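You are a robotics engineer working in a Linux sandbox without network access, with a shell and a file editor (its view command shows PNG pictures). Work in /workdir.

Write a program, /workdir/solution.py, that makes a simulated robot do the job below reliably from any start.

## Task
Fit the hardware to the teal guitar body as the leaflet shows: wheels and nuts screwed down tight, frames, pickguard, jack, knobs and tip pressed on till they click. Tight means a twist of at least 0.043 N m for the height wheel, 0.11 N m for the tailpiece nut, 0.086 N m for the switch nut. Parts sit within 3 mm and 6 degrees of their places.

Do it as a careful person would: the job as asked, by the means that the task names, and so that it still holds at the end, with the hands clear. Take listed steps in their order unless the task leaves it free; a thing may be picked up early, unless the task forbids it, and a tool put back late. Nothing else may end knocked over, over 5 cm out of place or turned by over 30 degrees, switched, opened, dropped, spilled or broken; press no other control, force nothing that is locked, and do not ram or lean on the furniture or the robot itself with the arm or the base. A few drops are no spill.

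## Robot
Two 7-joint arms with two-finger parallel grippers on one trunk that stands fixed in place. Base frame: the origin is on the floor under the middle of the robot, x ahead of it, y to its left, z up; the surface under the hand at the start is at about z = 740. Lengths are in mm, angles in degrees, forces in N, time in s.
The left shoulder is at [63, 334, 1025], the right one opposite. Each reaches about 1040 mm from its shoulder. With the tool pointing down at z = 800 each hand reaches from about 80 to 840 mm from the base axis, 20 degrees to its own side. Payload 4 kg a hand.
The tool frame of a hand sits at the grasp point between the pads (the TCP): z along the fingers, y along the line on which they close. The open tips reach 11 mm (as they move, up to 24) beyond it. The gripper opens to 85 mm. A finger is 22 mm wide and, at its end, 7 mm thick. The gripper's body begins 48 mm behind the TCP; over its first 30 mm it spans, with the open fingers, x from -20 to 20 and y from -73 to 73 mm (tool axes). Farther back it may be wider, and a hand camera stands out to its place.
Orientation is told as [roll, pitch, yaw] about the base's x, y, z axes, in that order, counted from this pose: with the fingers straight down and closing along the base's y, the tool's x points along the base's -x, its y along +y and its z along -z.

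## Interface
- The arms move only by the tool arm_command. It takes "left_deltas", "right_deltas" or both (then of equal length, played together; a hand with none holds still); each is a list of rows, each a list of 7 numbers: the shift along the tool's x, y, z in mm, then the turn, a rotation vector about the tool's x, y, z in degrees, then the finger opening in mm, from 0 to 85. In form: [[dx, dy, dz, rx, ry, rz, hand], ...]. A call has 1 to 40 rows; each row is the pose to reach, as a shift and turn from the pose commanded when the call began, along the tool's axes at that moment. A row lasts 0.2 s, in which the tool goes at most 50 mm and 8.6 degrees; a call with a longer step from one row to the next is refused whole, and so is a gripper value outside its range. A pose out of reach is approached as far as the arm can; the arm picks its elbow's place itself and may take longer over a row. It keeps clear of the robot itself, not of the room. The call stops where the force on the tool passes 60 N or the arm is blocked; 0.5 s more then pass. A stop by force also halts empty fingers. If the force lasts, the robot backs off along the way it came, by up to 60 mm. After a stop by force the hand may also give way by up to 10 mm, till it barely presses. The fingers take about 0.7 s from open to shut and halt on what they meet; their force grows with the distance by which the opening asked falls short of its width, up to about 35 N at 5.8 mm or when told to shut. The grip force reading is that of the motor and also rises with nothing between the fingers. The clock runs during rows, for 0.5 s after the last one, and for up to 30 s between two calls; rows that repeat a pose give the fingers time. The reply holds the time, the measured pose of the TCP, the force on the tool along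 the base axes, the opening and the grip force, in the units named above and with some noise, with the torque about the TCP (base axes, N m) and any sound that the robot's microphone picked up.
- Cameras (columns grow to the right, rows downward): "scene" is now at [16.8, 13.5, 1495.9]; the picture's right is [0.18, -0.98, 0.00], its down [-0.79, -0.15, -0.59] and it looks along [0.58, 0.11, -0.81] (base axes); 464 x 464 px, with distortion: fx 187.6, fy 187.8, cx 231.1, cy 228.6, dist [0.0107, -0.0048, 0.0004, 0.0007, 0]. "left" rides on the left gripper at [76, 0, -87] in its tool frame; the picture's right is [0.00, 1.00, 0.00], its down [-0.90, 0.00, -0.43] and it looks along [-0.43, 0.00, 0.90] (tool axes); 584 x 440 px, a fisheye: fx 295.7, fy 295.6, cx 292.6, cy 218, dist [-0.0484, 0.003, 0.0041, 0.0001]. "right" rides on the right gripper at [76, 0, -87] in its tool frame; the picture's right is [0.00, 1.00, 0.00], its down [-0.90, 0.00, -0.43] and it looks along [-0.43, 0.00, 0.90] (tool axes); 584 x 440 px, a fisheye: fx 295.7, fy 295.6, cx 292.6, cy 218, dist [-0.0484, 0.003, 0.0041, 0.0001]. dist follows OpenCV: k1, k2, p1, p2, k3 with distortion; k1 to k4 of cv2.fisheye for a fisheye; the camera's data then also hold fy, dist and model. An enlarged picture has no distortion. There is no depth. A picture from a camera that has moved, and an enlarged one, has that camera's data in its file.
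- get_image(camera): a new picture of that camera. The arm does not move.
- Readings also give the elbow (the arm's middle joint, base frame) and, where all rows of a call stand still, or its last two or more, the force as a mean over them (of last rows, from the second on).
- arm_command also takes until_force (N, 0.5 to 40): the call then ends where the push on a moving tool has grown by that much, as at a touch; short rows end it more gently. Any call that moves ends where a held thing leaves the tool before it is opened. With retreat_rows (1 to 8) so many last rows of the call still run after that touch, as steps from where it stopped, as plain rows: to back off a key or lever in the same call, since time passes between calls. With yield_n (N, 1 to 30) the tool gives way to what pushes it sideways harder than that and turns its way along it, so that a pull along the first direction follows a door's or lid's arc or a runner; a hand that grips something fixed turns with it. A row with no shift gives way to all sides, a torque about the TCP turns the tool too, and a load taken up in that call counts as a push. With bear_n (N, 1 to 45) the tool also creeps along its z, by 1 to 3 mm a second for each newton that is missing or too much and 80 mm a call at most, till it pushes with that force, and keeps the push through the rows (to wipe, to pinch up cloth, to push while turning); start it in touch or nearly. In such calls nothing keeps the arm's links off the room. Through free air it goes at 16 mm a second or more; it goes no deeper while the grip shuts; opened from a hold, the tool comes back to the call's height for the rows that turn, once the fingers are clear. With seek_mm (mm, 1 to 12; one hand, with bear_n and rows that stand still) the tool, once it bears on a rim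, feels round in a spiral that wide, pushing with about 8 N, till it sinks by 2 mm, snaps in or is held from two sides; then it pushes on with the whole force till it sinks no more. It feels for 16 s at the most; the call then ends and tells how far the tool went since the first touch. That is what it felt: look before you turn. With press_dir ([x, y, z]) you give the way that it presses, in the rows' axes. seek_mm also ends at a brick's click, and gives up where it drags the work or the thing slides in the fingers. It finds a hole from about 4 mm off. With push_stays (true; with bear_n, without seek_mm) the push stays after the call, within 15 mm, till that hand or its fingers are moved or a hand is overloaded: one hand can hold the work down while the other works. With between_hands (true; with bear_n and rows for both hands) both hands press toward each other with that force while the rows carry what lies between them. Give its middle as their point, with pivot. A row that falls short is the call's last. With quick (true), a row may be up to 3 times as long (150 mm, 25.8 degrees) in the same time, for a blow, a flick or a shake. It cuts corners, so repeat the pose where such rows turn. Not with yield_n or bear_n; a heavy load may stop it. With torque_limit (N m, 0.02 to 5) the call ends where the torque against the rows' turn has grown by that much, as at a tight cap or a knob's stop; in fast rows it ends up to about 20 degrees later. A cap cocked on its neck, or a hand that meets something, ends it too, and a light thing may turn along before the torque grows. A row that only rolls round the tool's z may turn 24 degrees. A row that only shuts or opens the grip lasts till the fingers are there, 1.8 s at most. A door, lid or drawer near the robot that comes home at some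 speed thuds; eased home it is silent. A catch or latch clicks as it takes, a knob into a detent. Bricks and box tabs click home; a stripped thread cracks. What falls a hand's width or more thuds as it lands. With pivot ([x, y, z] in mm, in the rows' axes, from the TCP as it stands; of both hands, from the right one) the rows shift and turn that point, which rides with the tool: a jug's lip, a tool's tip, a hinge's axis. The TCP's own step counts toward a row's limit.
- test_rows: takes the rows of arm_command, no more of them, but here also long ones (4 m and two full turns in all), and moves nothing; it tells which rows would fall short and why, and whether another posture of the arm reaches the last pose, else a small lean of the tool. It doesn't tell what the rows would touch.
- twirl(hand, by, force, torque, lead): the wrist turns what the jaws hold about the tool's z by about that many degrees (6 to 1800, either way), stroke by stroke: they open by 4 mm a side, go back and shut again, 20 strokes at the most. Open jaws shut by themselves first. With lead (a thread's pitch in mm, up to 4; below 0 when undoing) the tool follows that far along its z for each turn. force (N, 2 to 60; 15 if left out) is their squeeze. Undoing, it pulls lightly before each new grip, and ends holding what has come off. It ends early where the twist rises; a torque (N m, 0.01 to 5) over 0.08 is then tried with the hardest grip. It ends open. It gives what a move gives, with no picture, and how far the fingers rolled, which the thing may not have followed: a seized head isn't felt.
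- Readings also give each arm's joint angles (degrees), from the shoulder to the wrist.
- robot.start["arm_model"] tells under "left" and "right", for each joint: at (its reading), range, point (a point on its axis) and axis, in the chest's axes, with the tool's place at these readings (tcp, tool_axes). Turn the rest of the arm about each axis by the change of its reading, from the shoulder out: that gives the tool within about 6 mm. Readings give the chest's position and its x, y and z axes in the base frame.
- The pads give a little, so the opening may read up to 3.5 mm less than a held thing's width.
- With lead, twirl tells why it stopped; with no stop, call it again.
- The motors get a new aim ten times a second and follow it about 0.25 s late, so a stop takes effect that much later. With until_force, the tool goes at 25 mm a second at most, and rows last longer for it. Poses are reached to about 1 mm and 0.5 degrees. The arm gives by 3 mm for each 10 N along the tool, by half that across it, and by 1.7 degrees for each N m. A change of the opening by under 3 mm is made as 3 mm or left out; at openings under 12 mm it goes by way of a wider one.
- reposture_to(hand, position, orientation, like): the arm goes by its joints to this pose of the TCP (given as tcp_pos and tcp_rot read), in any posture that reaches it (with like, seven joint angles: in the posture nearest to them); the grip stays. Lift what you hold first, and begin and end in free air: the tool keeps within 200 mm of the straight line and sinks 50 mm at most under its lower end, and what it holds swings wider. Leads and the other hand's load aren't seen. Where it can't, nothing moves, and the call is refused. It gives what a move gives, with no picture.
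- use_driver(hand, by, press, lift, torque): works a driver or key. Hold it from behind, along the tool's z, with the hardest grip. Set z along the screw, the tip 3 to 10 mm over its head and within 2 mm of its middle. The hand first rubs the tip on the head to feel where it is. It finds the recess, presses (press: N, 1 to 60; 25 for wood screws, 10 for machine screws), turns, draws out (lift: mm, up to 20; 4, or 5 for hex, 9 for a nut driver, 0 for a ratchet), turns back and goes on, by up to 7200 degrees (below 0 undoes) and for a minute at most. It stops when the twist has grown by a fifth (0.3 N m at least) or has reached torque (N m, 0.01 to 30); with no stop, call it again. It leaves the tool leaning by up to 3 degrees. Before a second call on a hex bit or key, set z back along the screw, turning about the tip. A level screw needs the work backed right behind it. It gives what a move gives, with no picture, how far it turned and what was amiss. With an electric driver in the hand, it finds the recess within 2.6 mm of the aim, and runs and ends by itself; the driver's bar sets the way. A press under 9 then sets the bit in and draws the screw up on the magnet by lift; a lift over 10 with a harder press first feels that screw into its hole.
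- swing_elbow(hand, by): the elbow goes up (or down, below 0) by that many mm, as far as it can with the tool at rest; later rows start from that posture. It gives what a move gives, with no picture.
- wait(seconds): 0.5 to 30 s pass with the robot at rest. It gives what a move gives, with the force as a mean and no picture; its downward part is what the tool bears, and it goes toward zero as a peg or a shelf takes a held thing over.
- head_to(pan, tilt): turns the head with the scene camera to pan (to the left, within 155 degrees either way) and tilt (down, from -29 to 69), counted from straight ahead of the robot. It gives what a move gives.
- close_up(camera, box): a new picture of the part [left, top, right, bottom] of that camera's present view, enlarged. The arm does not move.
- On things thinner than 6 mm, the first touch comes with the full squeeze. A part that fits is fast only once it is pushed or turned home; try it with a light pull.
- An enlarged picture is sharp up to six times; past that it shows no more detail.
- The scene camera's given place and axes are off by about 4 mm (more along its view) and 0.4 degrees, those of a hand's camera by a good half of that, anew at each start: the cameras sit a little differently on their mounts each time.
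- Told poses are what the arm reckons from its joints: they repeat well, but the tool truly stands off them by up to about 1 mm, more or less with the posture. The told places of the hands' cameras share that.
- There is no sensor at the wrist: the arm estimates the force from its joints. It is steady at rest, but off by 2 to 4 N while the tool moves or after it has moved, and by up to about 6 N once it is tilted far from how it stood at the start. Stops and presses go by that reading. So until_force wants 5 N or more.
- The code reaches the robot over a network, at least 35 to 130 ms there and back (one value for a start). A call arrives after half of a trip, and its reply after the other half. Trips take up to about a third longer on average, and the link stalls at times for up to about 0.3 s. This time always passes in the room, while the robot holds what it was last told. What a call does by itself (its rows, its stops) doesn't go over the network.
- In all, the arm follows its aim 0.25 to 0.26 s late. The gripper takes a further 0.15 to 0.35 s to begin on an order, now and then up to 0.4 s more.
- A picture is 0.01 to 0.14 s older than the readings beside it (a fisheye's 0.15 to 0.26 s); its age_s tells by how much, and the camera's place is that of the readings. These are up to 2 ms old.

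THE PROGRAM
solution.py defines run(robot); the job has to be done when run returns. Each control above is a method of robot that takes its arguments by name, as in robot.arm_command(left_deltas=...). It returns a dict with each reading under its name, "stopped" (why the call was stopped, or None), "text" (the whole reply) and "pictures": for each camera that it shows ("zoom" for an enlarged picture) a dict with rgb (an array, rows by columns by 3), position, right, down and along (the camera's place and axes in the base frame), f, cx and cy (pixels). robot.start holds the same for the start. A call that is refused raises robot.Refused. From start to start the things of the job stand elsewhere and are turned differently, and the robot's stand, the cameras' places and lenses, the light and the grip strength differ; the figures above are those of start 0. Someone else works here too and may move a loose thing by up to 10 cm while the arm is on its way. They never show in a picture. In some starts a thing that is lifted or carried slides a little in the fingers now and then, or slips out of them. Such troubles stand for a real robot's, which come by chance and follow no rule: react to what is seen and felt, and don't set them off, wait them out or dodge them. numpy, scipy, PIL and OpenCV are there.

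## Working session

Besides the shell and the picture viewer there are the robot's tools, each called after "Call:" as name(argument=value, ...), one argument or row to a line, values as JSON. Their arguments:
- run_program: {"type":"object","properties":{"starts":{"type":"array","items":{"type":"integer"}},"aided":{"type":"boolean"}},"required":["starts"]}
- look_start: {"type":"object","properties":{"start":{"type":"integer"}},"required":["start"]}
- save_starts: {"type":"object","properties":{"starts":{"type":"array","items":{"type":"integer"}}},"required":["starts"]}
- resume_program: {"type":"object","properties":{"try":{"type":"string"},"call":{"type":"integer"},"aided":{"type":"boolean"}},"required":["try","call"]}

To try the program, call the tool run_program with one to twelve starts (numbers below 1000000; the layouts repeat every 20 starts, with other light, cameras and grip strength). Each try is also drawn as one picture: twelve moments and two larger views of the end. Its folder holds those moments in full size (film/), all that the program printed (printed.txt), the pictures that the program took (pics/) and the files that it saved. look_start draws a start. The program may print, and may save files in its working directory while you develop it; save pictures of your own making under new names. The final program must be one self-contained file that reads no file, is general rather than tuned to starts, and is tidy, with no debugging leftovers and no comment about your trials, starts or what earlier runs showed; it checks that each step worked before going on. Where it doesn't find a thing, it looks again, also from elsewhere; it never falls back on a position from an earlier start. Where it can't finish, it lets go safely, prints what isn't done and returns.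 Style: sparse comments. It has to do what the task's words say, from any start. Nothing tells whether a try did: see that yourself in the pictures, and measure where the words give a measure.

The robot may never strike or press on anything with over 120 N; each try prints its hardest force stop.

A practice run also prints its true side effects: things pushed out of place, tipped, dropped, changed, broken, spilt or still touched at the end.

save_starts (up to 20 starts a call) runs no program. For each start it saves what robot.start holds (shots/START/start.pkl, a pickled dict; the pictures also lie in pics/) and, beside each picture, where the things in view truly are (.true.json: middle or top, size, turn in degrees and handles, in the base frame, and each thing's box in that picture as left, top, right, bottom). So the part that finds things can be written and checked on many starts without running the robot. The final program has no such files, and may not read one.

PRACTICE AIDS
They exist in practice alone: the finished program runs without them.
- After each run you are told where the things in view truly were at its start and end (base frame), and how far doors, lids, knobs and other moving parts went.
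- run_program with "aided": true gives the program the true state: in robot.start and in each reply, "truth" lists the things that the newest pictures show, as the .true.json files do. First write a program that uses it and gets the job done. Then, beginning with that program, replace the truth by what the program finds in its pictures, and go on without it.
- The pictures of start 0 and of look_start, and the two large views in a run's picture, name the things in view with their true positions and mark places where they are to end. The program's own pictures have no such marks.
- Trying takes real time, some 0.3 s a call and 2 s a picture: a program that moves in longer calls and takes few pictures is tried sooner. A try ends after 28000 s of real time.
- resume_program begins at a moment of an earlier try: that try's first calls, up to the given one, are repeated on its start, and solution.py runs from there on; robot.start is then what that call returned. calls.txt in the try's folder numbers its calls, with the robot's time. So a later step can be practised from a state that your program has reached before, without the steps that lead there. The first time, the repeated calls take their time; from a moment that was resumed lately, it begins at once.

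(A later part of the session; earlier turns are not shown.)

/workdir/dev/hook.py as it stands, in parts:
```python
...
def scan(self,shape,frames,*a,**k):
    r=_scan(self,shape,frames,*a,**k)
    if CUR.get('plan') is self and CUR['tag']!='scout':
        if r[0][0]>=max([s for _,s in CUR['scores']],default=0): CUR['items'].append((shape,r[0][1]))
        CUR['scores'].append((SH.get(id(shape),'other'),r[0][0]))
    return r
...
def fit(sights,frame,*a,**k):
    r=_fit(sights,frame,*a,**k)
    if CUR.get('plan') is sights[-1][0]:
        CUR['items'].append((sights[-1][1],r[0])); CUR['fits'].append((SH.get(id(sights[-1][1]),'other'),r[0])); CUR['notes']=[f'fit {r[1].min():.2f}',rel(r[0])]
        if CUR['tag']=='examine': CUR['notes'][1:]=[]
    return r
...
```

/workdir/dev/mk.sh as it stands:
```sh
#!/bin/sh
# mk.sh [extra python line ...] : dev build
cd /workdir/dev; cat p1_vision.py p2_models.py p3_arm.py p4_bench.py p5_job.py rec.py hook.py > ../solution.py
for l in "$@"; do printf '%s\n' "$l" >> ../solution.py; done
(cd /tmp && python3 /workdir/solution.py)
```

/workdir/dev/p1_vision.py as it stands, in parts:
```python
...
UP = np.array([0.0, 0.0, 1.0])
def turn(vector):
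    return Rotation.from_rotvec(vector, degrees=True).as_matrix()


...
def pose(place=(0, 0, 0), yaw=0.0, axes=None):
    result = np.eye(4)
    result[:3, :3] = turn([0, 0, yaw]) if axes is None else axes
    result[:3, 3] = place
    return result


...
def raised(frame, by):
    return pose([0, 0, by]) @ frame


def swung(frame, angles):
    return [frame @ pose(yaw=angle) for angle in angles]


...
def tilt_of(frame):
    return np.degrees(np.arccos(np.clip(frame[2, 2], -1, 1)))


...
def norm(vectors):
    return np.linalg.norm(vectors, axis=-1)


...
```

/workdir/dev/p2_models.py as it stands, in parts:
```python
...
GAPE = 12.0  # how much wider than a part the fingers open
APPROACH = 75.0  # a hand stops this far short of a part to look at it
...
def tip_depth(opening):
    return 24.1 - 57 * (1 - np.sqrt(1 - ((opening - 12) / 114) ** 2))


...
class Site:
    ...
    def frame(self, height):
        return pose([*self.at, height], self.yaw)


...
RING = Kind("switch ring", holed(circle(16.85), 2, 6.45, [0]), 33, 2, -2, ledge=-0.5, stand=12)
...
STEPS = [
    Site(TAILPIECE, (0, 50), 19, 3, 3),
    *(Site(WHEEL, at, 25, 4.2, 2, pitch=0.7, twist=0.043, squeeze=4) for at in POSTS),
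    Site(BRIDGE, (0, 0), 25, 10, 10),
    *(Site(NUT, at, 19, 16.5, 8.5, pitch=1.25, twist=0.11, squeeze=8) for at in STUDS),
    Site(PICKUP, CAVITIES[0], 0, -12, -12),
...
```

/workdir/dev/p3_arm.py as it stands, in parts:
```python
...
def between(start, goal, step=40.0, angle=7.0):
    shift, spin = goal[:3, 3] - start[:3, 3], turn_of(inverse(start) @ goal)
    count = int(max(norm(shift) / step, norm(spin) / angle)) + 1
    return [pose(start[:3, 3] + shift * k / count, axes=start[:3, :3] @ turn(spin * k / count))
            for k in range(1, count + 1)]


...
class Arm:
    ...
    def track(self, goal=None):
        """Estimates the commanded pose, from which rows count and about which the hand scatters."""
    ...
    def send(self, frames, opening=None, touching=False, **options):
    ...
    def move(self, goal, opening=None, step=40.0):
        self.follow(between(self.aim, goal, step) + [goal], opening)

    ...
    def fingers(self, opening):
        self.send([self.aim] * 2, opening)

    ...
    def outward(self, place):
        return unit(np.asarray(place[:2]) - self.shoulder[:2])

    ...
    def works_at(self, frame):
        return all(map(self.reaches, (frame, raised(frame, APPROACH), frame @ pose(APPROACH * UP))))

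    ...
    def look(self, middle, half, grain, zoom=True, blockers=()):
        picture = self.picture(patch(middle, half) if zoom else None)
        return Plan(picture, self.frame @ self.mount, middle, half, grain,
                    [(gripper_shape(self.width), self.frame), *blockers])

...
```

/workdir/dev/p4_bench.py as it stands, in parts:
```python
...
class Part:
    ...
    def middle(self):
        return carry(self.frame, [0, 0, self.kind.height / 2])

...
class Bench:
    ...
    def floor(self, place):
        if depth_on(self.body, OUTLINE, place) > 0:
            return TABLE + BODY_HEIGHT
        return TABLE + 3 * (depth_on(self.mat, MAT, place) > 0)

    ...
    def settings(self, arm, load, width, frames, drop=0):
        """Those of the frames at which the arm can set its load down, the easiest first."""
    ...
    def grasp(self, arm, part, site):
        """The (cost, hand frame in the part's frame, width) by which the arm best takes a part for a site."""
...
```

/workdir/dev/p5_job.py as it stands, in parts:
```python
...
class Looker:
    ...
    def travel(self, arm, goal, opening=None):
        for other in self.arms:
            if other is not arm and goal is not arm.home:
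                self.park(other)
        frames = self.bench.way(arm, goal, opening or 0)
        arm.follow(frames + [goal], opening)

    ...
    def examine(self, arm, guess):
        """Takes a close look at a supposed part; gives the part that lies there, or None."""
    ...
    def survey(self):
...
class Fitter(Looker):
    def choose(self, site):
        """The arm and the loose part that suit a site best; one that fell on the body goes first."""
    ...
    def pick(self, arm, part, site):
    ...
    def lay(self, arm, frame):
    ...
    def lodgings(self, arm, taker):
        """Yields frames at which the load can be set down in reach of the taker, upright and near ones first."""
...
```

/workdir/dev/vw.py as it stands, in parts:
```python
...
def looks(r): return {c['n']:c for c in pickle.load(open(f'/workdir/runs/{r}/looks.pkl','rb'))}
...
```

```bash
cd /workdir/dev; cat rec.py hook.py x6.py; cat th.py; cat ed.py
```

```text
import pickle, time, os
np.set_printoptions(suppress=True,linewidth=200,precision=2)
LOG=open('log.txt','w',buffering=1)
def log(*a): print(*a,file=LOG)
TRUTH={}; NEW=[]
class Spy:
    def __init__(s,robot): s._r=robot; s.start=robot.start; s.Refused=robot.Refused; s.n=0; s._see(robot.start)
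    def _see(s,r):
        if r.get('truth'):
            NEW[:]=r['truth']
            for t in r['truth']:
                if 'centre' in t: TRUTH[t['name'],tuple(t['centre'])]=(s.n,t)
    def __getattr__(s,name):
        def call(**kw):
            s.n+=1
            r=getattr(s._r,name)(**kw); s._see(r)
            k=kw.get('hand') or ('left' if 'left_deltas' in kw else 'right' if 'right_deltas' in kw else getattr(s,'__dict__').get('k','left')); s.k=k
            if k+'_tcp_pos' in r:
                extra=[l.split('; the commanded')[0].replace('the force on the tool changed by as much as was asked','TOUCH') for l in r['text'].split('\n') if not l.startswith(('t:','left_','right_','chest','head')) and 'joints allow' not in l]
                opts={a:(f'{len(b)}r w{b[-1][6]:.0f}' if a.endswith('deltas') else b) for a,b in kw.items() if a!='hand'}
                log(f"  #{s.n} {r['t']} {k[0]}",name if name!='arm_command' else '',*[f'{b}' if a.endswith('deltas') else f'{a}={b}' for a,b in opts.items()],'>',*r[k+'_tcp_pos'],'|',*r[k+'_tcp_rot'],'F',*r[k+'_wrist_force'],'Mz',r[k+'_moment'][2],'w',r[k+'_gripper_width'],r[k+'_grip_force'],'q7',r[k+'_joint angles'][6],'ez',round(r[k+'_elbow'][2]),*extra)
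            return r
        return call
def pack(p):
    return {**p,'rgb':cv2.imencode('.png',p['rgb'])[1]}
exec(open('/workdir/dev/dbg.py').read())
import traceback, copyreg
IMS=[]; LOOKS=[]; CUR={}; DEPTH=[0]
SH={id(k.shape):k.name for k in KINDS[::-1]}
def rel(f): return f'{f[:3,3]} {turn_of(f)}'
def flush_look():
    if CUR.get('plan') is not None:
        txt=f"{CUR['n']} {CUR['tag']} "+' '.join(f'{n[:3]}{n[-2:]}:{s:.2f}' for n,s in sorted(CUR['scores'],key=lambda x:-x[1])[:2])
        IMS.append(draw(CUR['plan'],CUR['items'][-1:] if CUR['tag']!='scout' else [(p.kind.shape,p.frame) for p in JOB.bench.loose],300,txt)); k=(len(IMS)-1)//24
        sheet(IMS[k*24:],6,f'sheet{k}.jpg')
        if CUR['tag']!='scout': log('  LOOK',txt,*CUR['notes'])
        LOOKS.append({a:b for a,b in CUR.items() if a not in('plan','items')}); pickle.dump(LOOKS,open('looks.pkl','wb'))
    CUR.clear()
_init=Plan.__init__
def init(self,picture,camera,middle,half,grain,blockers=()):
    flush_look(); _init(self,picture,camera,middle,half,grain,blockers)
    tag=[f.name for f in traceback.extract_stack() if f.name not in('look','init','head_plan','w')][-1]
    arm=min(JOB.arms,key=lambda a:norm(a.frame[:3,3]-camera[:3,3]))
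    CUR.update(plan=self,n=JOB.robot.n,tag=tag,scores=[],items=[],notes=[],pic={**picture,'rgb':cv2.imencode('.jpg',picture['rgb'],[1,97])[1]},args=(camera,middle,half,grain),hand=arm.frame,width=arm.width,body=JOB.bench.body,fits=[],load=arm.load and (arm.load.kind.name,arm.load.frame),fitted=[(p.kind.name,p.frame) for p in JOB.bench.mounted()])
Plan.__init__=init
_scan=Plan.scan
def scan(self,shape,frames,*a,**k):
    r=_scan(self,shape,frames,*a,**k)
    if CUR.get('plan') is self and CUR['tag']!='scout':
        if r[0][0]>=max([s for _,s in CUR['scores']],default=0): CUR['items'].append((shape,r[0][1]))
        CUR['scores'].append((SH.get(id(shape),'other'),r[0][0]))
    return r
Plan.scan=scan
_fit=fit
def fit(sights,frame,*a,**k):
    r=_fit(sights,frame,*a,**k)
    if CUR.get('plan') is sights[-1][0]:
        CUR['items'].append((sights[-1][1],r[0])); CUR['fits'].append((SH.get(id(sights[-1][1]),'other'),r[0])); CUR['notes']=[f'fit {r[1].min():.2f}',rel(r[0])]
        if CUR['tag']=='examine': CUR['notes'][1:]=[]
    return r
fit.__name__='fit'
def show(x):
    if isinstance(x,Arm): return x.side
    if isinstance(x,Site): return f'{x.kind.name}@{tuple(map(float,x.at))}'
    if isinstance(x,Part): return f'{x.kind.name}{x.frame[:3,3].round(1)}'+(f'/{x.tilt()}/{np.degrees(np.arctan2(x.frame[1,0],x.frame[0,0])):.0f}' if x.tilt() else '')
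    if isinstance(x,np.ndarray) and x.shape==(4,4): return rel(x)
    if isinstance(x,list): return ','.join(k.name for k in x if JOB.lack(k))[:60]
    if isinstance(x,tuple): return ' '.join(map(show,x))
    return str(x)
def trace(cls,name):
    if not hasattr(cls,name): return
    f=getattr(cls,name)
    def w(self,*a,**k):
        if name=='complete': save(self)
        if name not in QUIET and not (name=='sweep' and not any(map(self.lack,a[0]))): flush_look(); log('>',name,*map(show,a),f'[{time.time()-T0:.0f}s]')
        try: r=f(self,*a,**k)
        except Exception as e:
            flush_look()
            if not getattr(e,'told',0): log('!!',name,repr(e)); e.told=1
            raise
        if name=='examine' and r: CUR['notes'].append(f"tone {np.array(r.tone(CUR['plan']))} trust {r.trust:.2f} nov {self.bench.novelty(r):.2f} slant {tilt_of(r.frame):.0f}"); CUR['fits'].append((r.kind.name,r.frame))
        flush_look()
        if name=='sight_load' and a[0].load: log('  HELD',rel(a[0].load.frame))
        if name=='examine': log('  EXAM',show(a[1]),'->',show(r))
        if name=='sight_site' and r is not None: log('  LOCAL',rel(inverse(self.bench.body@a[1].frame(0))@r@a[1].frame(0)))
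        if name=='sight_site' and r is not None: SITE[:]=r,a[1]
        if name=='release': SITE.clear()
        if name=='release': log('  FOOT',rel(inverse(self.bench.body)@r.frame))
        if name=='fasten':
            B=self.bench.body; log('  TRUTH',[(t['name'],carry(inverse(B),t['centre']).round(1).tolist(),[round(z-787,1) for z in t['foot_top_z']],t['tilt'],t['yaw']) for t in NEW if t['name'] in NAMES and norm(carry(inverse(B),t['centre'])[:2]-a[1].at)<12])
        return r
    setattr(cls,name,w)
_tw=Arm.twist
def twist(self,p):
    r=_tw(self,p)
    if self.opening>20: log('  TWIST',round(getattr(self,'last',0)-r,3))
    self.last=r; return r
Arm.twist=twist
_feel=Arm.feel
def foot(a): return (inverse(JOB.bench.body)@a.frame@a.load.frame)[:3,3]
def feel(self,*a):
    r=_feel(self,*a)
    if self.load and SITE:
        f=(inverse(SITE[0])@self.frame@self.load.frame)[:3,3]-[*SITE[1].at,0]; log('  FELT',SITE[1].kind.name.replace(' ','_'),self.side,*(turn([0,0,-yaw_of(inverse(SITE[0])@self.frame)])@f).round(2),round(f[2]-SITE[1].caught,1))
    return r
Arm.feel=feel
SITE=[]
QUIET=('examine','sight_load','sight_site','release','fasten','sees_placed')
for n in 'complete survey sweep scout seek pick set_down insert lay press screw resume visit'.split()+list(QUIET): trace(Fitter,n)
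class Pk(pickle.Pickler):
    def persistent_id(s,o):
        if isinstance(o,Kind): return ('kind',o.name)
        if isinstance(o,Part): return ('part',o.kind.name,o.frame.tolist())
class Upk(pickle.Unpickler):
    def persistent_load(s,p):
        k=[k for k in KINDS if k.name==p[1]][0]
        return k if p[0]=='kind' else Part(k,np.array(p[2]))
def save(job):
    Pk(open(f'state{job.robot.n}.pkl','wb')).dump(({k:v for k,v in job.bench.__dict__.items() if k not in('before','after')},[{k:v for k,v in a.__dict__.items() if k!='robot'} for a in job.arms]))
def restore(job,fn):
    b,arms=Upk(open(fn,'rb')).load(); job.bench=Bench(); job.bench.__dict__.update(b); job.arms=[]
    for d in arms: a=Arm.__new__(Arm); a.__dict__.update(d); a.robot=job.robot; job.arms.append(a)
def run(robot):
    global JOB,T0
    T0=time.time(); robot=Spy(robot)
    try:
        if robot.start['t']>0:
            JOB=Fitter.__new__(Fitter); JOB.robot=robot; restore(JOB,STATE); robot.n=int(STATE.split('state')[-1][:-4])
        else: JOB=Fitter(robot)
        MAIN(JOB); log('END OK')
    except Exception: log(traceback.format_exc()); print('FAILED')
    flush_look(); save(JOB); log('real',time.time()-T0,'fitted',len(JOB.bench.fitted),'missing',[k.name for k in KINDS if JOB.lack(k)])
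ATTEMPTS=8; ONLY=range(99)
def MAIN(job):
    job.survey()
    for i,site in enumerate(STEPS):
        if i not in ONLY: continue
        try: job.complete(site)
        except Exception as e:
            log('SKIPPED',show(site),traceback.format_exc(limit=-2)); print('SKIPPED',show(site),e); put_away(job)
    put_away(job)
def put_away(job):
    job.bench.fitted,job.bench.placed=job.bench.mounted(),None
    for a in job.arms: a.lost=None
    for f in (job.unload,job.park):
        for a in job.arms: f(a)
DROPS=[0]; RATE=1/14
_send=Arm.send
def send(self,frames,opening=None,touching=False,**o):
    if self.load and not o and DROPS[0]>0:
        for k,(a,f) in enumerate(zip([self.aim]+frames,frames)):
            if norm(a[:3,3]-f[:3,3])>3 and RNG.random()<RATE:
                DROPS[0]-=1; part,self.load=self.load,None
                fr=(frames+[frames[-1]]*3)[:k+3]
                _send(self,fr,[0]*k+[min(85,self.span+14)]*3)
                self.lost=Part(part.kind,self.frame@part.frame); log('DROP',show(self.lost),'rel',carry(inverse(JOB.bench.body),self.lost.frame[:3,3]).round())
                raise Setback('dropped')
    return _send(self,frames,opening,touching,**o)
Arm.send=send
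_glance=Fitter.glance
def glance(self):
    r=_glance(self)
    if [a for a in self.arms if a.lost]: log('  SEEN',[(t['name'],t['centre'],t['tilt'],t['yaw']) for t in NEW if t['name'] in NAMES and 'centre' in t])
    return r
Fitter.glance=glance
_complete=Fitter.complete
def complete(self,site): DROPS[0]=1; return _complete(self,site)
Fitter.complete=complete
for s in STEPS:
    if s.pitch: s.pitch,s.seat=0,s.caught
STEPS[3].caught=STEPS[3].seat=12.2
_MAIN=MAIN
def MAIN(job):
    global RNG
    RNG=np.random.default_rng(int(job.robot.start['pictures']['scene']['rgb'].sum())); _MAIN(job)
ATTEMPTS=6
# th.py RUN: grips of thin parts off their stands
import re,glob,sys
for d in sorted(glob.glob(f'/workdir/runs/{sys.argv[1]}*')):
    L=open(d+'/log.txt').read().split('\n'); out=[]
    for i,l in enumerate(L):
        if 'EXAM' in l: ex=l
        if re.search(r' 2r w0 >',l) and 'until_force=9' in L[i-1] and re.search('-> (switch ring|pickguard|control plate)',ex):
            z=float(re.findall(r'[-\d.]+',ex.split('->')[1])[2])
            if abs(z-752)<.5: continue
            g=lambda l:[float(x) for x in re.findall(r'[-\d.]+',l.split('>')[1])[:12]]
            a,b=g(L[i-1]),g(l)
            out.append(f"{ex.split('-> ')[1].split('[')[0][-4:]}{z:.0f} dz{a[2]-z:.1f}>{b[2]-z:.1f} F{a[8]:.0f}>{b[8]:.0f} t{max(abs(b[3]),abs(b[4])):.0f} w{b[10]:.0f}")
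    print(d[-3:],' | '.join(out[:7]))
def sub(fn,*pairs):
    s=open('/workdir/dev/'+fn).read()
    for a,b in zip(pairs[::2],pairs[1::2]):
        assert s.count(a)==1,(s.count(a),a)
        s=s.replace(a,b)
    open('/workdir/dev/'+fn,'w').write(s)
def cut(fn,a,b,new):
    s=open('/workdir/dev/'+fn).read(); i=s.index(a); j=s.index(b,i+1) if b else len(s)
    open('/workdir/dev/'+fn,'w').write(s[:i]+new+s[j:])
```

```bash
cd /workdir/dev; python3 th.py 034 | cut -c1-170 | head -70
```

```text
141 uard747 dz19.7>27.8 F3>2 t15 w0 | uard740 dz19.1>20.0 F0>2 t0 w56 | late787 dz23.3>23.6 F2>1 t0 w32
142 uard771 dz23.0>23.2 F1>1 t30 w56 | uard798 dz15.2>22.6 F0>10 t17 w17 | uard798 dz17.7>25.0 F-0>14 t19 w19 | uard799 dz16.8>27.4 F1>21 t13 w28 | uard797 dz16.7>22.9 F1
143 ring794 dz21.2>22.8 F3>5 t16 w0 | ring792 dz21.4>28.2 F4>14 t20 w10
144 uard799 dz17.8>18.0 F0>-0 t0 w50 | ring740 dz22.4>25.7 F-1>4 t0 w0 | ring740 dz27.2>25.6 F5>5 t0 w0 | ring740 dz22.4>25.6 F1>5 t0 w0 | ring740 dz22.4>25.5 F-2>2 t0 w0
145 uard766 dz22.6>22.9 F0>0 t24 w56 | ring787 dz22.4>25.6 F1>4 t0 w0 | ring787 dz21.9>25.6 F-1>4 t0 w0 | ring787 dz22.4>25.6 F0>4 t0 w0 | ring787 dz22.2>25.6 F-2>3 t0 w0
146 late746 dz20.6>20.9 F3>1 t4 w32 | ring740 dz22.7>26.8 F1>5 t0 w0 | ring740 dz22.9>26.7 F1>6 t0 w0 | ring740 dz22.7>24.2 F2>2 t0 w33
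147 late748 dz22.4>15.9 F7>-1 t26 w0 | late740 dz22.8>25.3 F0>4 t0 w0 | late740 dz22.4>22.8 F1>0 t0 w32 | ring740 dz24.1>25.9 F4>5 t0 w0 | ring740 dz22.0>25.7 F1>6 t0 w0 
148 late748 dz20.8>21.6 F2>1 t3 w32 | ring740 dz24.4>25.5 F3>5 t0 w0 | ring740 dz22.0>25.6 F-1>4 t0 w0 | ring740 dz24.9>25.9 F4>4 t3 w0 | ring740 dz24.5>25.6 F3>5 t0 w0 |
149 uard762 dz16.9>17.4 F2>2 t1 w0 | uard759 dz16.9>20.3 F2>1 t1 w0 | uard760 dz16.5>19.1 F1>5 t2 w0 | late787 dz22.7>23.7 F1>2 t0 w32 | ring751 dz20.7>21.0 F2>2 t10 w0
150 uard772 dz8.5>8.8 F1>1 t22 w52 | late740 dz22.4>24.0 F1>2 t0 w32
```

```bash
cd /workdir/dev; cat > x7.py <<'EOF'
def MAIN(job):
    job.survey(); b=job.bench; site=STEPS[17]
    arm,part=job.choose(site); job.pick(arm,part,site)
    RNG=np.random.default_rng(int(job.robot.start['pictures']['scene']['rgb'].sum()))
    fr=[f for f in itertools.islice(job.lodgings(arm,arm),60)]
    onbody=RNG.random()<0.5
    fr=[f for f in fr if (f[2,3]>770)==onbody] or fr
    job.lay(arm,fr[0]); part=b.loose[-1]
    V=list(itertools.product((0,1.5,3,5),('full','g30','g31'))); V=V+V; RNG.shuffle(V)
    for depth,mode in V:
        _,hold,width=b.grasp(arm,part,site)
        job.travel(arm,part.frame@hold@pose(APPROACH*UP),width+GAPE)
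        found=job.examine(arm,part)
        if not found or found.kind is not RING: print('lost'); return
        part.frame=pose([*found.frame[:2,3],b.floor(found.middle())])
        hand=part.frame@hold
        arm.move(hand@pose([0,0,10]),step=25); arm.move(raised(hand,-depth),step=4)
        z0,f0=arm.frame[2,3]-part.frame[2,3],arm.force[2]
        arm.send([arm.aim]*2,{'full':0,'g30':29.5,'g31':31.5}[mode])
        z1,f1,w1=arm.frame[2,3]-part.frame[2,3],arm.force[2],arm.width
        if w1<25: arm.send([arm.aim,raised(arm.aim,8)]); arm.fingers(45)
        arm.send(between(arm.aim,raised(hand,5),5)); w2=arm.width; w3=0
        if w1>25:
            arm.fingers(0); w3=arm.width
            arm.send(between(arm.aim,raised(hand,1),5)); arm.fingers(45)
        print(f"{part.frame[2,3]:.0f} t{tilt_of(hand):.0f} d{depth} {mode} z{z0:.1f}>{z1:.1f} F{f0:.0f}>{f1:.0f} w{w1:.0f},{w2:.0f},{w3:.0f}")
        arm.send(between(arm.aim,raised(hand,40),20))
EOF
./mk.sh "$(cat x7.py)"
```

```text
(no output)
```

Call:
run_program(
  starts=[144,145,148],
  aided=true,
)

```text
start 144: the program ran to its end; ended at 316 s after 231 calls; force stops 0; side effects: none; picture: runs/035_start144/film.png
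truly, at the start (base frame, mm): cream pickup middle [534.0, -241.0, 753.0], turned -105.0 degrees; black pickup middle [352.0, -306.0, 753.0], turned -90.0 degrees; guitar bridge middle [756.0, 437.0, 747.0], turned -98.0 degrees; tailpiece middle [514.0, 571.0, 748.0], turned 143.0 degrees; control plate middle [616.0, 451.0, 753.0], turned -92.0 degrees; switch ring middle [667.0, -321.0, 753.0], turned -68.0 degrees; pickup frame middle [399.0, -214.0, 744.0], turned 123.0 degrees; pickup frame middle [821.0, -224.0, 744.0], turned -73.0 degrees; height wheel middle [717.0, 386.0, 744.0], turned -73.0 degrees; tailpiece nut middle [347.0, 629.0, 747.0], turned 163.0 degrees; height wheel middle [541.0, 425.0, 744.0], turned -157.0 degrees; tailpiece nut middle [519.0, 487.0, 747.0], turned 101.0 degrees; gold dome knob middle [396.0, 487.0, 749.0], turned 138.0 degrees; gold dome knob middle [422.0, 578.0, 749.0], turned -155.0 degrees; gold dome knob middle [459.0, 404.0, 749.0], turned 133.0 degrees; gold dome knob middle [367.0, 440.0, 749.0], turned 96.0 degrees
truly, at the end (base frame, mm): cream pickup middle [534.0, -241.0, 753.0], turned -105.0 degrees; black pickup middle [352.0, -306.0, 753.0], turned -90.0 degrees; guitar bridge middle [756.0, 437.0, 747.0], turned -98.0 degrees; tailpiece middle [514.0, 571.0, 748.0], turned 143.0 degrees; control plate middle [616.0, 451.0, 753.0], turned -92.0 degrees; switch ring middle [683.0, -271.0, 741.0], turned -13.0 degrees; pickup frame middle [399.0, -214.0, 744.0], turned 123.0 degrees; pickup frame middle [821.0, -224.0, 744.0], turned -73.0 degrees; height wheel middle [717.0, 386.0, 744.0], turned -73.0 degrees; tailpiece nut middle [347.0, 629.0, 747.0], turned 163.0 degrees; height wheel middle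 [541.0, 425.0, 744.0], turned -157.0 degrees; tailpiece nut middle [519.0, 487.0, 747.0], turned 101.0 degrees; gold dome knob middle [396.0, 487.0, 749.0], turned 138.0 degrees; gold dome knob middle [422.0, 578.0, 749.0], turned -155.0 degrees; gold dome knob middle [459.0, 404.0, 749.0], turned 133.0 degrees; gold dome knob middle [367.0, 440.0, 749.0], turned 96.0 degrees
740 t0 d1.5 full z21.5>25.6 F1>6 w0,45,0
740 t0 d0 g31 z22.1>24.5 F-0>2 w32,32,0
740 t0 d3 g30 z21.6>25.2 F5>9 w28,27,0
740 t0 d1.5 full z21.6>25.4 F1>8 w0,45,0
740 t0 d1.5 g30 z21.6>25.2 F0>6 w28,30,0
740 t0 d5 full z21.6>25.5 F7>12 w0,45,0
740 t0 d5 g31 z21.4>23.6 F6>8 w32,31,0
740 t0 d1.5 g31 z21.7>24.9 F3>7 w30,30,0
740 t0 d3 g31 z21.7>25.1 F4>9 w29,32,0
740 t0 d3 g30 z21.6>25.3 F4>10 w30,29,0
740 t0 d5 g30 z21.4>25.2 F8>-0 w30,30,0
lost

start 145: the program ran to its end; ended at 243 s after 187 calls; force stops 0; side effects: none; picture: runs/035_start145/film.png
truly, at the start (base frame, mm): cream pickup middle [522.0, -189.0, 753.0], turned -27.0 degrees; black pickup middle [378.0, -188.0, 753.0], turned 128.0 degrees; guitar bridge middle [399.0, 473.0, 747.0], turned 173.0 degrees; tailpiece middle [441.0, 637.0, 748.0], turned 73.0 degrees; control plate middle [577.0, 449.0, 753.0], turned -92.0 degrees; switch ring middle [675.0, -329.0, 753.0], turned -81.0 degrees; pickup frame middle [748.0, -274.0, 744.0], turned -15.0 degrees; pickup frame middle [505.0, -315.0, 744.0], turned 100.0 degrees; height wheel middle [456.0, 579.0, 744.0], turned -81.0 degrees; tailpiece nut middle [745.0, 527.0, 747.0], turned -82.0 degrees; height wheel middle [637.0, 392.0, 744.0], turned 98.0 degrees; tailpiece nut middle [455.0, 423.0, 747.0], turned 141.0 degrees; gold dome knob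 middle [706.0, 328.0, 749.0], turned 173.0 degrees; gold dome knob middle [507.0, 507.0, 749.0], turned 55.0 degrees; gold dome knob middle [464.0, 511.0, 749.0], turned -89.0 degrees; gold dome knob middle [351.0, 479.0, 749.0], turned 44.0 degrees
truly, at the end (base frame, mm): cream pickup middle [522.0, -189.0, 753.0], turned -27.0 degrees; black pickup middle [378.0, -188.0, 753.0], turned 128.0 degrees; guitar bridge middle [399.0, 473.0, 747.0], turned 173.0 degrees; tailpiece middle [441.0, 637.0, 748.0], turned 73.0 degrees; control plate middle [577.0, 449.0, 753.0], turned -92.0 degrees; switch ring middle [663.0, -292.0, 741.0], turned -35.0 degrees; pickup frame middle [748.0, -274.0, 744.0], turned -15.0 degrees; pickup frame middle [505.0, -315.0, 744.0], turned 100.0 degrees; height wheel middle [456.0, 579.0, 744.0], turned -81.0 degrees; tailpiece nut middle [745.0, 527.0, 747.0], turned -82.0 degrees; height wheel middle [637.0, 392.0, 744.0], turned 98.0 degrees; tailpiece nut middle [455.0, 423.0, 747.0], turned 141.0 degrees; gold dome knob middle [706.0, 328.0, 749.0], turned 173.0 degrees; gold dome knob middle [507.0, 507.0, 749.0], turned 55.0 degrees; gold dome knob middle [464.0, 511.0, 749.0], turned -89.0 degrees; gold dome knob middle [351.0, 479.0, 749.0], turned 44.0 degrees
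740 t0 d3 full z21.3>25.4 F6>9 w0,44,0
740 t0 d1.5 full z21.6>25.4 F3>8 w0,45,0
740 t0 d5 g30 z21.2>25.3 F6>11 w28,30,0
740 t0 d5 g31 z21.4>24.3 F8>11 w31,30,0
740 t0 d5 full z21.3>25.6 F8>1 w0,45,0
740 t0 d0 g31 z22.1>23.9 F0>3 w32,32,0
740 t0 d0 g30 z22.4>25.0 F1>4 w30,30,0
lost

start 148: the program ran to its end; ended at 379 s after 284 calls; force stops 0; side effects: none; picture: runs/035_start148/film.png
truly, at the start (base frame, mm): cream pickup middle [465.0, -269.0, 753.0], turned -175.0 degrees; black pickup middle [399.0, -387.0, 753.0], turned -114.0 degrees; guitar bridge middle [686.0, 513.0, 747.0], turned -126.0 degrees; tailpiece middle [506.0, 328.0, 748.0], turned 0.0 degrees; control plate middle [778.0, 293.0, 753.0], turned -94.0 degrees; switch ring middle [742.0, -410.0, 753.0], turned -65.0 degrees; pickup frame middle [553.0, -289.0, 744.0], turned -92.0 degrees; pickup frame middle [516.0, -387.0, 744.0], turned -87.0 degrees; height wheel middle [580.0, 360.0, 744.0], turned -113.0 degrees; tailpiece nut middle [498.0, 500.0, 747.0], turned -36.0 degrees; height wheel middle [409.0, 576.0, 744.0], turned -171.0 degrees; tailpiece nut middle [429.0, 400.0, 747.0], turned -179.0 degrees; gold dome knob middle [480.0, 428.0, 749.0], turned -90.0 degrees; gold dome knob middle [445.0, 315.0, 749.0], turned 175.0 degrees; gold dome knob middle [597.0, 405.0, 749.0], turned -109.0 degrees; gold dome knob middle [374.0, 283.0, 749.0], turned -149.0 degrees
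truly, at the end (base frame, mm): cream pickup middle [465.0, -269.0, 753.0], turned -175.0 degrees; black pickup middle [399.0, -387.0, 753.0], turned -114.0 degrees; guitar bridge middle [686.0, 513.0, 747.0], turned -126.0 degrees; tailpiece middle [506.0, 328.0, 748.0], turned 0.0 degrees; control plate middle [778.0, 293.0, 753.0], turned -94.0 degrees; switch ring middle [700.0, -393.0, 741.0], turned -45.0 degrees; pickup frame middle [553.0, -289.0, 744.0], turned -92.0 degrees; pickup frame middle [516.0, -387.0, 744.0], turned -87.0 degrees; height wheel middle [580.0, 360.0, 744.0], turned -113.0 degrees; tailpiece nut middle [498.0, 500.0, 747.0], turned -36.0 degrees; height wheel middle [409.0, 576.0, 744.0], turned -171.0 degrees; tailpiece nut middle [429.0, 400.0, 747.0], turned -179.0 degrees; gold dome knob middle [480.0, 428.0, 749.0], turned -90.0 degrees; gold dome knob middle [445.0, 315.0, 749.0], turned 175.0 degrees; gold dome knob middle [597.0, 405.0, 749.0], turned -109.0 degrees; gold dome knob middle [374.0, 283.0, 749.0], turned -149.0 degrees
740 t0 d5 g30 z21.5>24.8 F5>9 w31,29,0
740 t0 d5 g30 z21.6>24.9 F7>10 w29,29,0
740 t0 d3 g31 z21.5>23.2 F2>3 w33,32,0
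740 t0 d0 full z22.6>25.5 F-0>4 w0,45,0
740 t0 d1.5 g30 z21.6>25.2 F1>4 w29,29,0
740 t0 d3 g30 z21.7>24.8 F4>9 w30,29,0
740 t0 d1.5 g30 z21.6>24.9 F3>7 w30,29,0
740 t0 d0 g31 z21.9>23.2 F-1>2 w33,32,0
740 t0 d0 g30 z22.3>25.3 F2>3 w28,30,0
740 t0 d3 g30 z21.6>24.9 F4>5 w30,29,0
740 t0 d5 full z21.4>25.7 F7>10 w0,45,0
740 t0 d0 g30 z22.5>25.3 F-0>2 w30,30,0
740 t0 d1.5 full z21.6>25.4 F2>7 w0,45,0
740 t0 d0 g31 z22.3>24.7 F0>2 w32,32,0
740 t0 d1.5 full z21.6>25.7 F1>7 w0,45,0
740 t0 d5 full z21.5>25.5 F9>11 w0,45,0
lost
```

```bash
cd /workdir/dev; grep -n "LOOK" ../runs/035_start148/log.txt | grep -E "calib" | head -3;  grep -n "LOOK" ../runs/035_start148/log.txt | tail -3; cat vw.py
```

```text
14:  LOOK 16 calibrate 
18:  LOOK 17 calibrate other:0.70 other:0.70 fit 0.09 [-4.86 -2.12 11.97] [-0.01 -0.    0.  ]
19:  LOOK 21 calibrate 
328:  LOOK 264 examine swing:0.83 swing:0.83 fit 0.63 tone [0.46 0.16 0.24] trust 0.76 nov 0.00 slant 0
339:  LOOK 274 examine swing:0.84 swing:0.84 fit 0.45 tone [0.49 0.16 0.22] trust 0.68 nov 0.00 slant 0
350:  LOOK 284 examine knoob:0.33 swiip:0.25
# vw.py size run:n[,n..] ... : redraw logged looks
for f in ('p1_vision','p2_models','p3_arm','p4_bench','dbg'): exec(open('/workdir/dev/'+f+'.py').read())
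K={k.name:k for k in KINDS}
def looks(r): return {c['n']:c for c in pickle.load(open(f'/workdir/runs/{r}/looks.pkl','rb'))}
def plan_of(c): return Plan(un(c['pic']),*c['args'],[(gripper_shape(c['width']),c['hand'])])
def shape_of(c):
    b=Bench(); b.fitted=[Part(K[n],f) for n,f in c['fitted']]; return b.shape()
if __name__=='__main__':
    ims=[]; size=int(sys.argv[1])
    for a in sys.argv[2:]:
        r,ns=a.split(':'); L=looks(r)
        for n in ns.split(','):
            c=L[min(L,key=lambda k:abs(k-abs(int(n))))]; it=[(K[k].shape if k in K else shape_of(c),f) for k,f in c['fits'][-1:]]
            if c['tag']=='sight_load': it=[(K[c['load'][0]].shape,c['fits'][-1][1]@c['load'][1])]
            if c['tag']=='inspect': it=[]
            if not it and c['tag']=='sight_site': it=[(shape_of(c),c['body'])]
            ims.append(draw(plan_of(c),it if int(n)>0 else [],size,f"{r} {n} {c['tag']}"))
    sheet(ims,min(len(ims),1800//size))
```

```bash
cd /workdir/dev; grep -h "calibrate other" ../runs/035_start*/log.txt; cat > /tmp/a.py <<'EOF'
import sys; sys.argv=['x']; __name__='x'
exec(open('/workdir/dev/vw.py').read())
L=looks('035_start148')
ims=[un(L[n]['pic'])['rgb'] for n in (16,17,21)]
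cv2.imwrite('/workdir/pics/t.png',np.hstack(ims)[...,::-1])
EOF
python3 /tmp/a.py; cat ca.py
```

```text
  LOOK 15 calibrate other:0.69 other:0.69 fit 0.05 [-7.69 -5.44 11.84] [ 0.01 -0.01 -0.03]
  LOOK 20 calibrate other:0.70 other:0.70 fit 0.11 [-5.48 -3.9  12.22] [ 0.03  0.01 -0.01]
  LOOK 15 calibrate other:0.70 other:0.69 fit 0.17 [-7.   -5.23 12.13] [-0.   -0.01 -0.02]
  LOOK 20 calibrate other:0.80 other:0.78 fit 0.14 [-8.9  -8.72 12.12] [-0.01 -0.   -0.  ]
  LOOK 17 calibrate other:0.70 other:0.70 fit 0.09 [-4.86 -2.12 11.97] [-0.01 -0.    0.  ]
  LOOK 22 calibrate other:0.63 other:0.62 fit 0.10 [-8.98 -1.8  12.  ] [ 0.02  0.   -0.02]
# ca.py runs: redo calibrations
exec(open('vw.py').read().split("if __name__")[0])
ims=[]
for r in sys.argv[1:]:
  for d in sorted(glob.glob(f'/workdir/runs/{r}*')):
    d=d.split('/')[-1]; C=[c for c in looks(d).values() if c['tag']=='calibrate']; out=[]
    for a,b in zip(C[::2],C[1::2]):
        fingers=gripper_shape(85.3); sights=[(Plan(un(c['pic']),*c['args']),fingers) for c in (a,b)]
        guesses=[plan.scan(fingers,[pose([0,0,z])],12,0.5)[0][1] for plan,_ in sights for z in range(-14,15,2)]
        fits=[fit(sights,g,[5,5,5,.15,.15,.15],(2.5,1.5,1,.6,.4,.3,.3),prior=pose()) for g in guesses+[pose()]]
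        s,f=best_of((s.mean(),f) for f,s in fits); out.append(f'{s:.2f}{f[:3,3].round(1)}')
        if s<.8 and len(ims)<4: ims+=[draw(p,[(fingers,f)],450,d) for p,_ in sights]
    if len(out)>2 or min(out,default='1')<'0.80': print(d,*out)
if ims: sheet(ims,4)
```

View /workdir/pics/t.png

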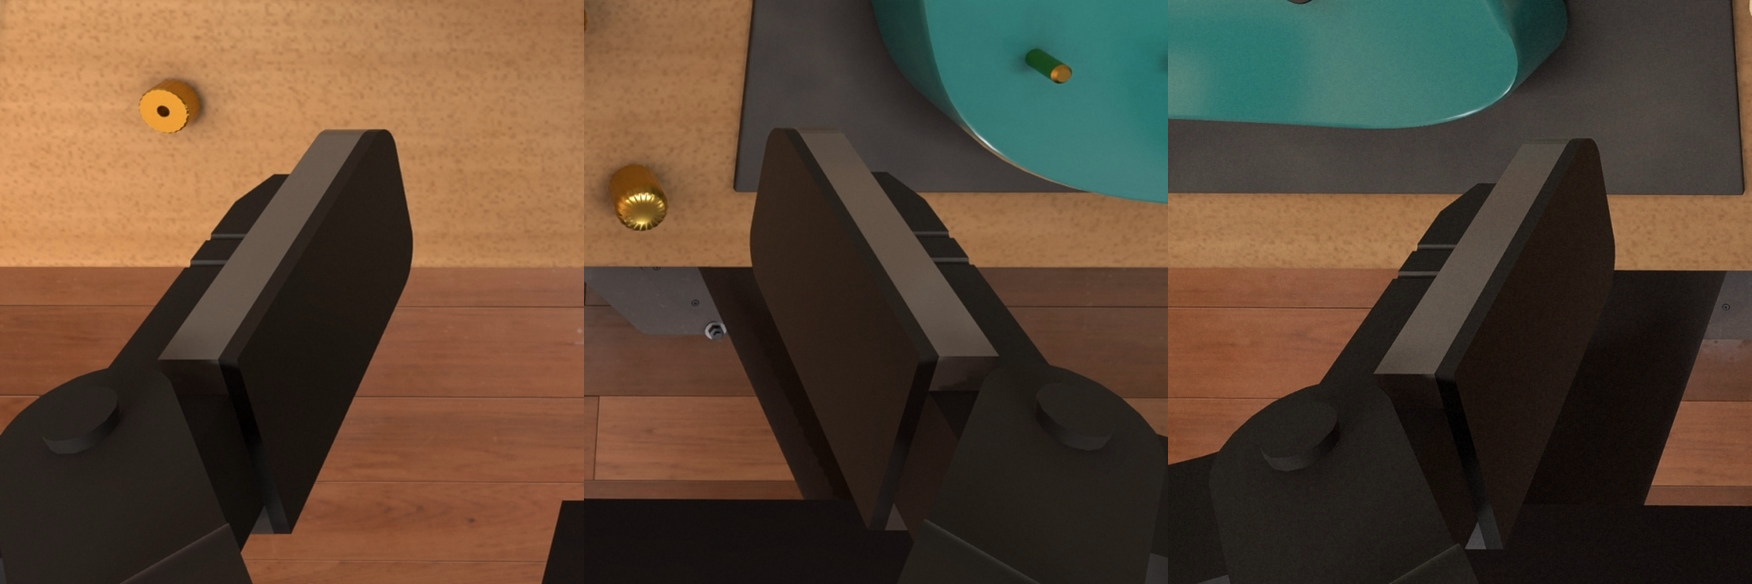

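```bash
cd /workdir/dev; cat > x7.py <<'EOF'
def MAIN(job):
    job.survey(); b=job.bench; site=STEPS[17]
    arm,part=job.choose(site); job.pick(arm,part,site)
    RNG=np.random.default_rng(int(job.robot.start['pictures']['scene']['rgb'].sum()))
    bounds,spots=b.bounds()
    spot=max(spots,key=lambda s:min(bounds.query(s)[0],80)-abs(norm(s-arm.shoulder[:2])-520)/10-100*(b.floor(s)>741))
    job.lay(arm,b.settings(arm,arm.load,arm.span,swung(pose([*spot,b.floor(spot)]),range(0,360,15)),drop=12)[0]); part=b.loose[-1]
    V=[(p,0,d,'full') for p in (8,20,35,50) for d in (0,3)]+[(0,0,12,'full'),(0,0,25,'full'),(0,0,0,'bear15'),(0,0,0,'bear35'),(0,3,1,'full'),(0,-6,1,'full'),(0,0,-1.2,'full'),(0,0,-.6,'full'),(35,0,0,'g30'),(50,0,0,'g30')]
    V=[V[i] for i in RNG.permutation(len(V))]
    for pitch,roll,depth,mode in V:
        def hd():
            o=arm.outward(part.middle()); yaw=np.degrees(np.arctan2(o[1],o[0]))+180
            c=[pose(part.frame[:3,3],yaw)@pose(axes=turn([roll,0,0])@turn([0,s*pitch,0]))@pose([-s*10*bool(pitch),0,tip_depth(33)]) for s in (1,-1)]
            return min(c,key=lambda h:-100*arm.works_at(h)+(h[:2,2]@o))
        job.travel(arm,hd()@pose(APPROACH*UP),45)
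        plan=arm.look(part.middle(),70,.25); sc,fr=plan.scan(RING.shape,[part.frame],40,.5)[0]
        if sc<.5: print('lost'); return
        mv=norm(fr[:3,3]-part.frame[:3,3]); part.frame=fit([(plan,RING.shape)],fr,[3,3,0,0,0,0])[0]; hand=hd()
        arm.move(raised(hand,10),step=25); arm.send(between(arm.aim,raised(hand,-depth),3))
        z0,f0=arm.frame[2,3]-hand[2,3],arm.force[2]
        if 'bear' in mode: arm.send([arm.aim]*14,[45]*7+[0]*7,bear_n=int(mode[4:]))
        else: arm.send([raised(hand,-depth) if depth<3 else arm.aim]*2,{'full':0,'g30':29.5}[mode])
        z1,f1,w1=arm.frame[2,3]-hand[2,3],arm.force[2],arm.width
        arm.send(between(arm.aim,raised(arm.aim,8+max(0,f1)*.7),5)); w2=arm.width; arm.track()
        if w2>25: arm.fingers(0)
        w3=arm.width
        if w3>25: arm.send(between(arm.aim,raised(hand,1),5))
        arm.fingers(45)
        print(f"mv{mv:.0f} p{pitch} r{roll} d{depth} {mode} z{z0:.1f}>{z1:.1f} F{f0:.0f}>{f1:.0f} w{w1:.0f},{w2:.0f},{w3:.0f}")
        arm.send(between(arm.aim,raised(hand,40),20))
EOF
./mk.sh "$(cat x7.py)"
```

```text
(no output)
```

Call:
run_program(
  starts=[144,148],
  aided=true,
)

```text
start 144: the program ran to its end; ended at 209 s after 157 calls; force stops 0; side effects: none; picture: runs/036_start144/film.png
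truly, at the start (base frame, mm): cream pickup middle [534.0, -241.0, 753.0], turned -105.0 degrees; black pickup middle [352.0, -306.0, 753.0], turned -90.0 degrees; guitar bridge middle [756.0, 437.0, 747.0], turned -98.0 degrees; tailpiece middle [514.0, 571.0, 748.0], turned 143.0 degrees; control plate middle [616.0, 451.0, 753.0], turned -92.0 degrees; switch ring middle [667.0, -321.0, 753.0], turned -68.0 degrees; pickup frame middle [399.0, -214.0, 744.0], turned 123.0 degrees; pickup frame middle [821.0, -224.0, 744.0], turned -73.0 degrees; height wheel middle [717.0, 386.0, 744.0], turned -73.0 degrees; tailpiece nut middle [347.0, 629.0, 747.0], turned 163.0 degrees; height wheel middle [541.0, 425.0, 744.0], turned -157.0 degrees; tailpiece nut middle [519.0, 487.0, 747.0], turned 101.0 degrees; gold dome knob middle [396.0, 487.0, 749.0], turned 138.0 degrees; gold dome knob middle [422.0, 578.0, 749.0], turned -155.0 degrees; gold dome knob middle [459.0, 404.0, 749.0], turned 133.0 degrees; gold dome knob middle [367.0, 440.0, 749.0], turned 96.0 degrees
truly, at the end (base frame, mm): cream pickup middle [534.0, -241.0, 753.0], turned -105.0 degrees; black pickup middle [352.0, -306.0, 753.0], turned -90.0 degrees; guitar bridge middle [756.0, 437.0, 747.0], turned -98.0 degrees; tailpiece middle [514.0, 571.0, 748.0], turned 143.0 degrees; control plate middle [616.0, 451.0, 753.0], turned -92.0 degrees; switch ring middle [541.0, -176.0, 741.0], turned -55.0 degrees; pickup frame middle [399.0, -214.0, 744.0], turned 123.0 degrees; pickup frame middle [821.0, -224.0, 744.0], turned -73.0 degrees; height wheel middle [717.0, 386.0, 744.0], turned -73.0 degrees; tailpiece nut middle [347.0, 629.0, 747.0], turned 163.0 degrees; height wheel middle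 [541.0, 425.0, 744.0], turned -157.0 degrees; tailpiece nut middle [519.0, 487.0, 747.0], turned 101.0 degrees; gold dome knob middle [396.0, 487.0, 749.0], turned 138.0 degrees; gold dome knob middle [422.0, 578.0, 749.0], turned -155.0 degrees; gold dome knob middle [459.0, 404.0, 749.0], turned 133.0 degrees; gold dome knob middle [367.0, 440.0, 749.0], turned 96.0 degrees
mv0 p20 r0 d3 full z-1.3>2.4 F3>10 w0,0,0
mv6 p0 r0 d25 full z-2.3>2.0 F42>48 w0,0,0
mv5 p0 r0 d-1.2 full z0.9>2.5 F1>5 w0,0,0
mv0 p0 r0 d12 full z-1.4>2.9 F18>25 w5,0,0
mv3 p35 r0 d0 g30 z-0.5>0.7 F0>4 w33,28,0
FAILED

start 148: the program ran to its end; ended at 382 s after 290 calls; force stops 0; side effects: none; picture: runs/036_start148/film.png
truly, at the start (base frame, mm): cream pickup middle [465.0, -269.0, 753.0], turned -175.0 degrees; black pickup middle [399.0, -387.0, 753.0], turned -114.0 degrees; guitar bridge middle [686.0, 513.0, 747.0], turned -126.0 degrees; tailpiece middle [506.0, 328.0, 748.0], turned 0.0 degrees; control plate middle [778.0, 293.0, 753.0], turned -94.0 degrees; switch ring middle [742.0, -410.0, 753.0], turned -65.0 degrees; pickup frame middle [553.0, -289.0, 744.0], turned -92.0 degrees; pickup frame middle [516.0, -387.0, 744.0], turned -87.0 degrees; height wheel middle [580.0, 360.0, 744.0], turned -113.0 degrees; tailpiece nut middle [498.0, 500.0, 747.0], turned -36.0 degrees; height wheel middle [409.0, 576.0, 744.0], turned -171.0 degrees; tailpiece nut middle [429.0, 400.0, 747.0], turned -179.0 degrees; gold dome knob middle [480.0, 428.0, 749.0], turned -90.0 degrees; gold dome knob middle [445.0, 315.0, 749.0], turned 175.0 degrees; gold dome knob middle [597.0, 405.0, 749.0], turned -109.0 degrees; gold dome knob middle [374.0,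 283.0, 749.0], turned -149.0 degrees
truly, at the end (base frame, mm): cream pickup middle [465.0, -269.0, 753.0], turned -175.0 degrees; black pickup middle [399.0, -387.0, 753.0], turned -114.0 degrees; guitar bridge middle [686.0, 513.0, 747.0], turned -126.0 degrees; tailpiece middle [506.0, 328.0, 748.0], turned 0.0 degrees; control plate middle [778.0, 293.0, 753.0], turned -94.0 degrees; switch ring middle [606.0, -427.0, 741.0], turned -70.0 degrees; pickup frame middle [553.0, -289.0, 744.0], turned -92.0 degrees; pickup frame middle [516.0, -387.0, 744.0], turned -87.0 degrees; height wheel middle [580.0, 360.0, 744.0], turned -113.0 degrees; tailpiece nut middle [498.0, 500.0, 747.0], turned -36.0 degrees; height wheel middle [409.0, 576.0, 744.0], turned -171.0 degrees; tailpiece nut middle [429.0, 400.0, 747.0], turned -179.0 degrees; gold dome knob middle [480.0, 428.0, 749.0], turned -90.0 degrees; gold dome knob middle [445.0, 315.0, 749.0], turned 175.0 degrees; gold dome knob middle [597.0, 405.0, 749.0], turned -109.0 degrees; gold dome knob middle [374.0, 283.0, 749.0], turned -149.0 degrees
mv1 p35 r0 d0 full z0.0>0.4 F1>2 w33,33,33
mv0 p0 r0 d-1.2 full z1.2>2.6 F-1>0 w0,0,0
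mv5 p50 r0 d0 g30 z0.4>0.7 F-1>-1 w33,33,33
mv1 p0 r-6 d1 full z1.3>2.4 F4>7 w0,0,0
mv17 p20 r0 d3 full z-1.0>0.3 F5>8 w33,33,33
mv2 p0 r3 d1 full z-0.2>2.4 F1>6 w0,0,0
mv15 p0 r0 d-0.6 full z0.2>2.5 F1>3 w0,0,0
mv1 p0 r0 d0 bear15 z-0.7>2.7 F-0>16 w0,0,0
mv3 p35 r0 d3 full z-0.6>0.6 F4>7 w33,33,33
mv0 p0 r0 d25 full z-2.4>2.3 F37>39 w0,0,0
mv7 p8 r0 d0 full z-0.7>0.5 F-0>1 w33,33,33
mv1 p0 r0 d12 full z-2.0>2.7 F17>0 w0,0,0
mv2 p35 r0 d0 g30 z-0.4>0.8 F0>2 w33,33,33
mv1 p0 r0 d0 bear35 z-0.3>2.1 F-0>35 w0,0,0
mv4 p20 r0 d0 full z0.0>0.5 F0>1 w33,33,33
mv1 p50 r0 d3 full z-0.5>0.7 F7>8 w33,33,33
mv1 p50 r0 d0 full z-0.2>0.8 F2>2 w33,33,33
mv1 p8 r0 d3 full z-1.4>0.0 F2>5 w33,33,33
```

```bash
cd /workdir/dev; tail -4 ../runs/036_start144/log.txt | cut -c1-200; python3 - <<'EOF'
s=open('x7.py').read()
i=s.index('    V=[(p,0'); j=s.index('    V=[V[i]')
s=s[:i]+"    V=[(p,off,d,'full') for p in (10,20,35) for d in (0,2) for off in (8,10,12)]\n"+s[j:]
s=s.replace("for pitch,roll,depth,mode in V:","for pitch,off,depth,mode in V:\n        roll=0; dy=RNG.uniform(-20,20)").replace("+180\n","+180+dy\n").replace("-s*10*bool","-s*off*bool").replace("r{roll} d{depth} {mode}","o{off} d{depth}")
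open('x7.py','w').write(s)
EOF
./mk.sh "$(cat x7.py)"
```

```text
<run_path>.Setback: the right arm fell short: out of reach

  LOOK 149 MAIN swing:0.84 fit 0.93 [ 540.37 -176.    740.  ] [-0.  0. 15.]
real 304.14180541038513 fitted 0 missing []
```

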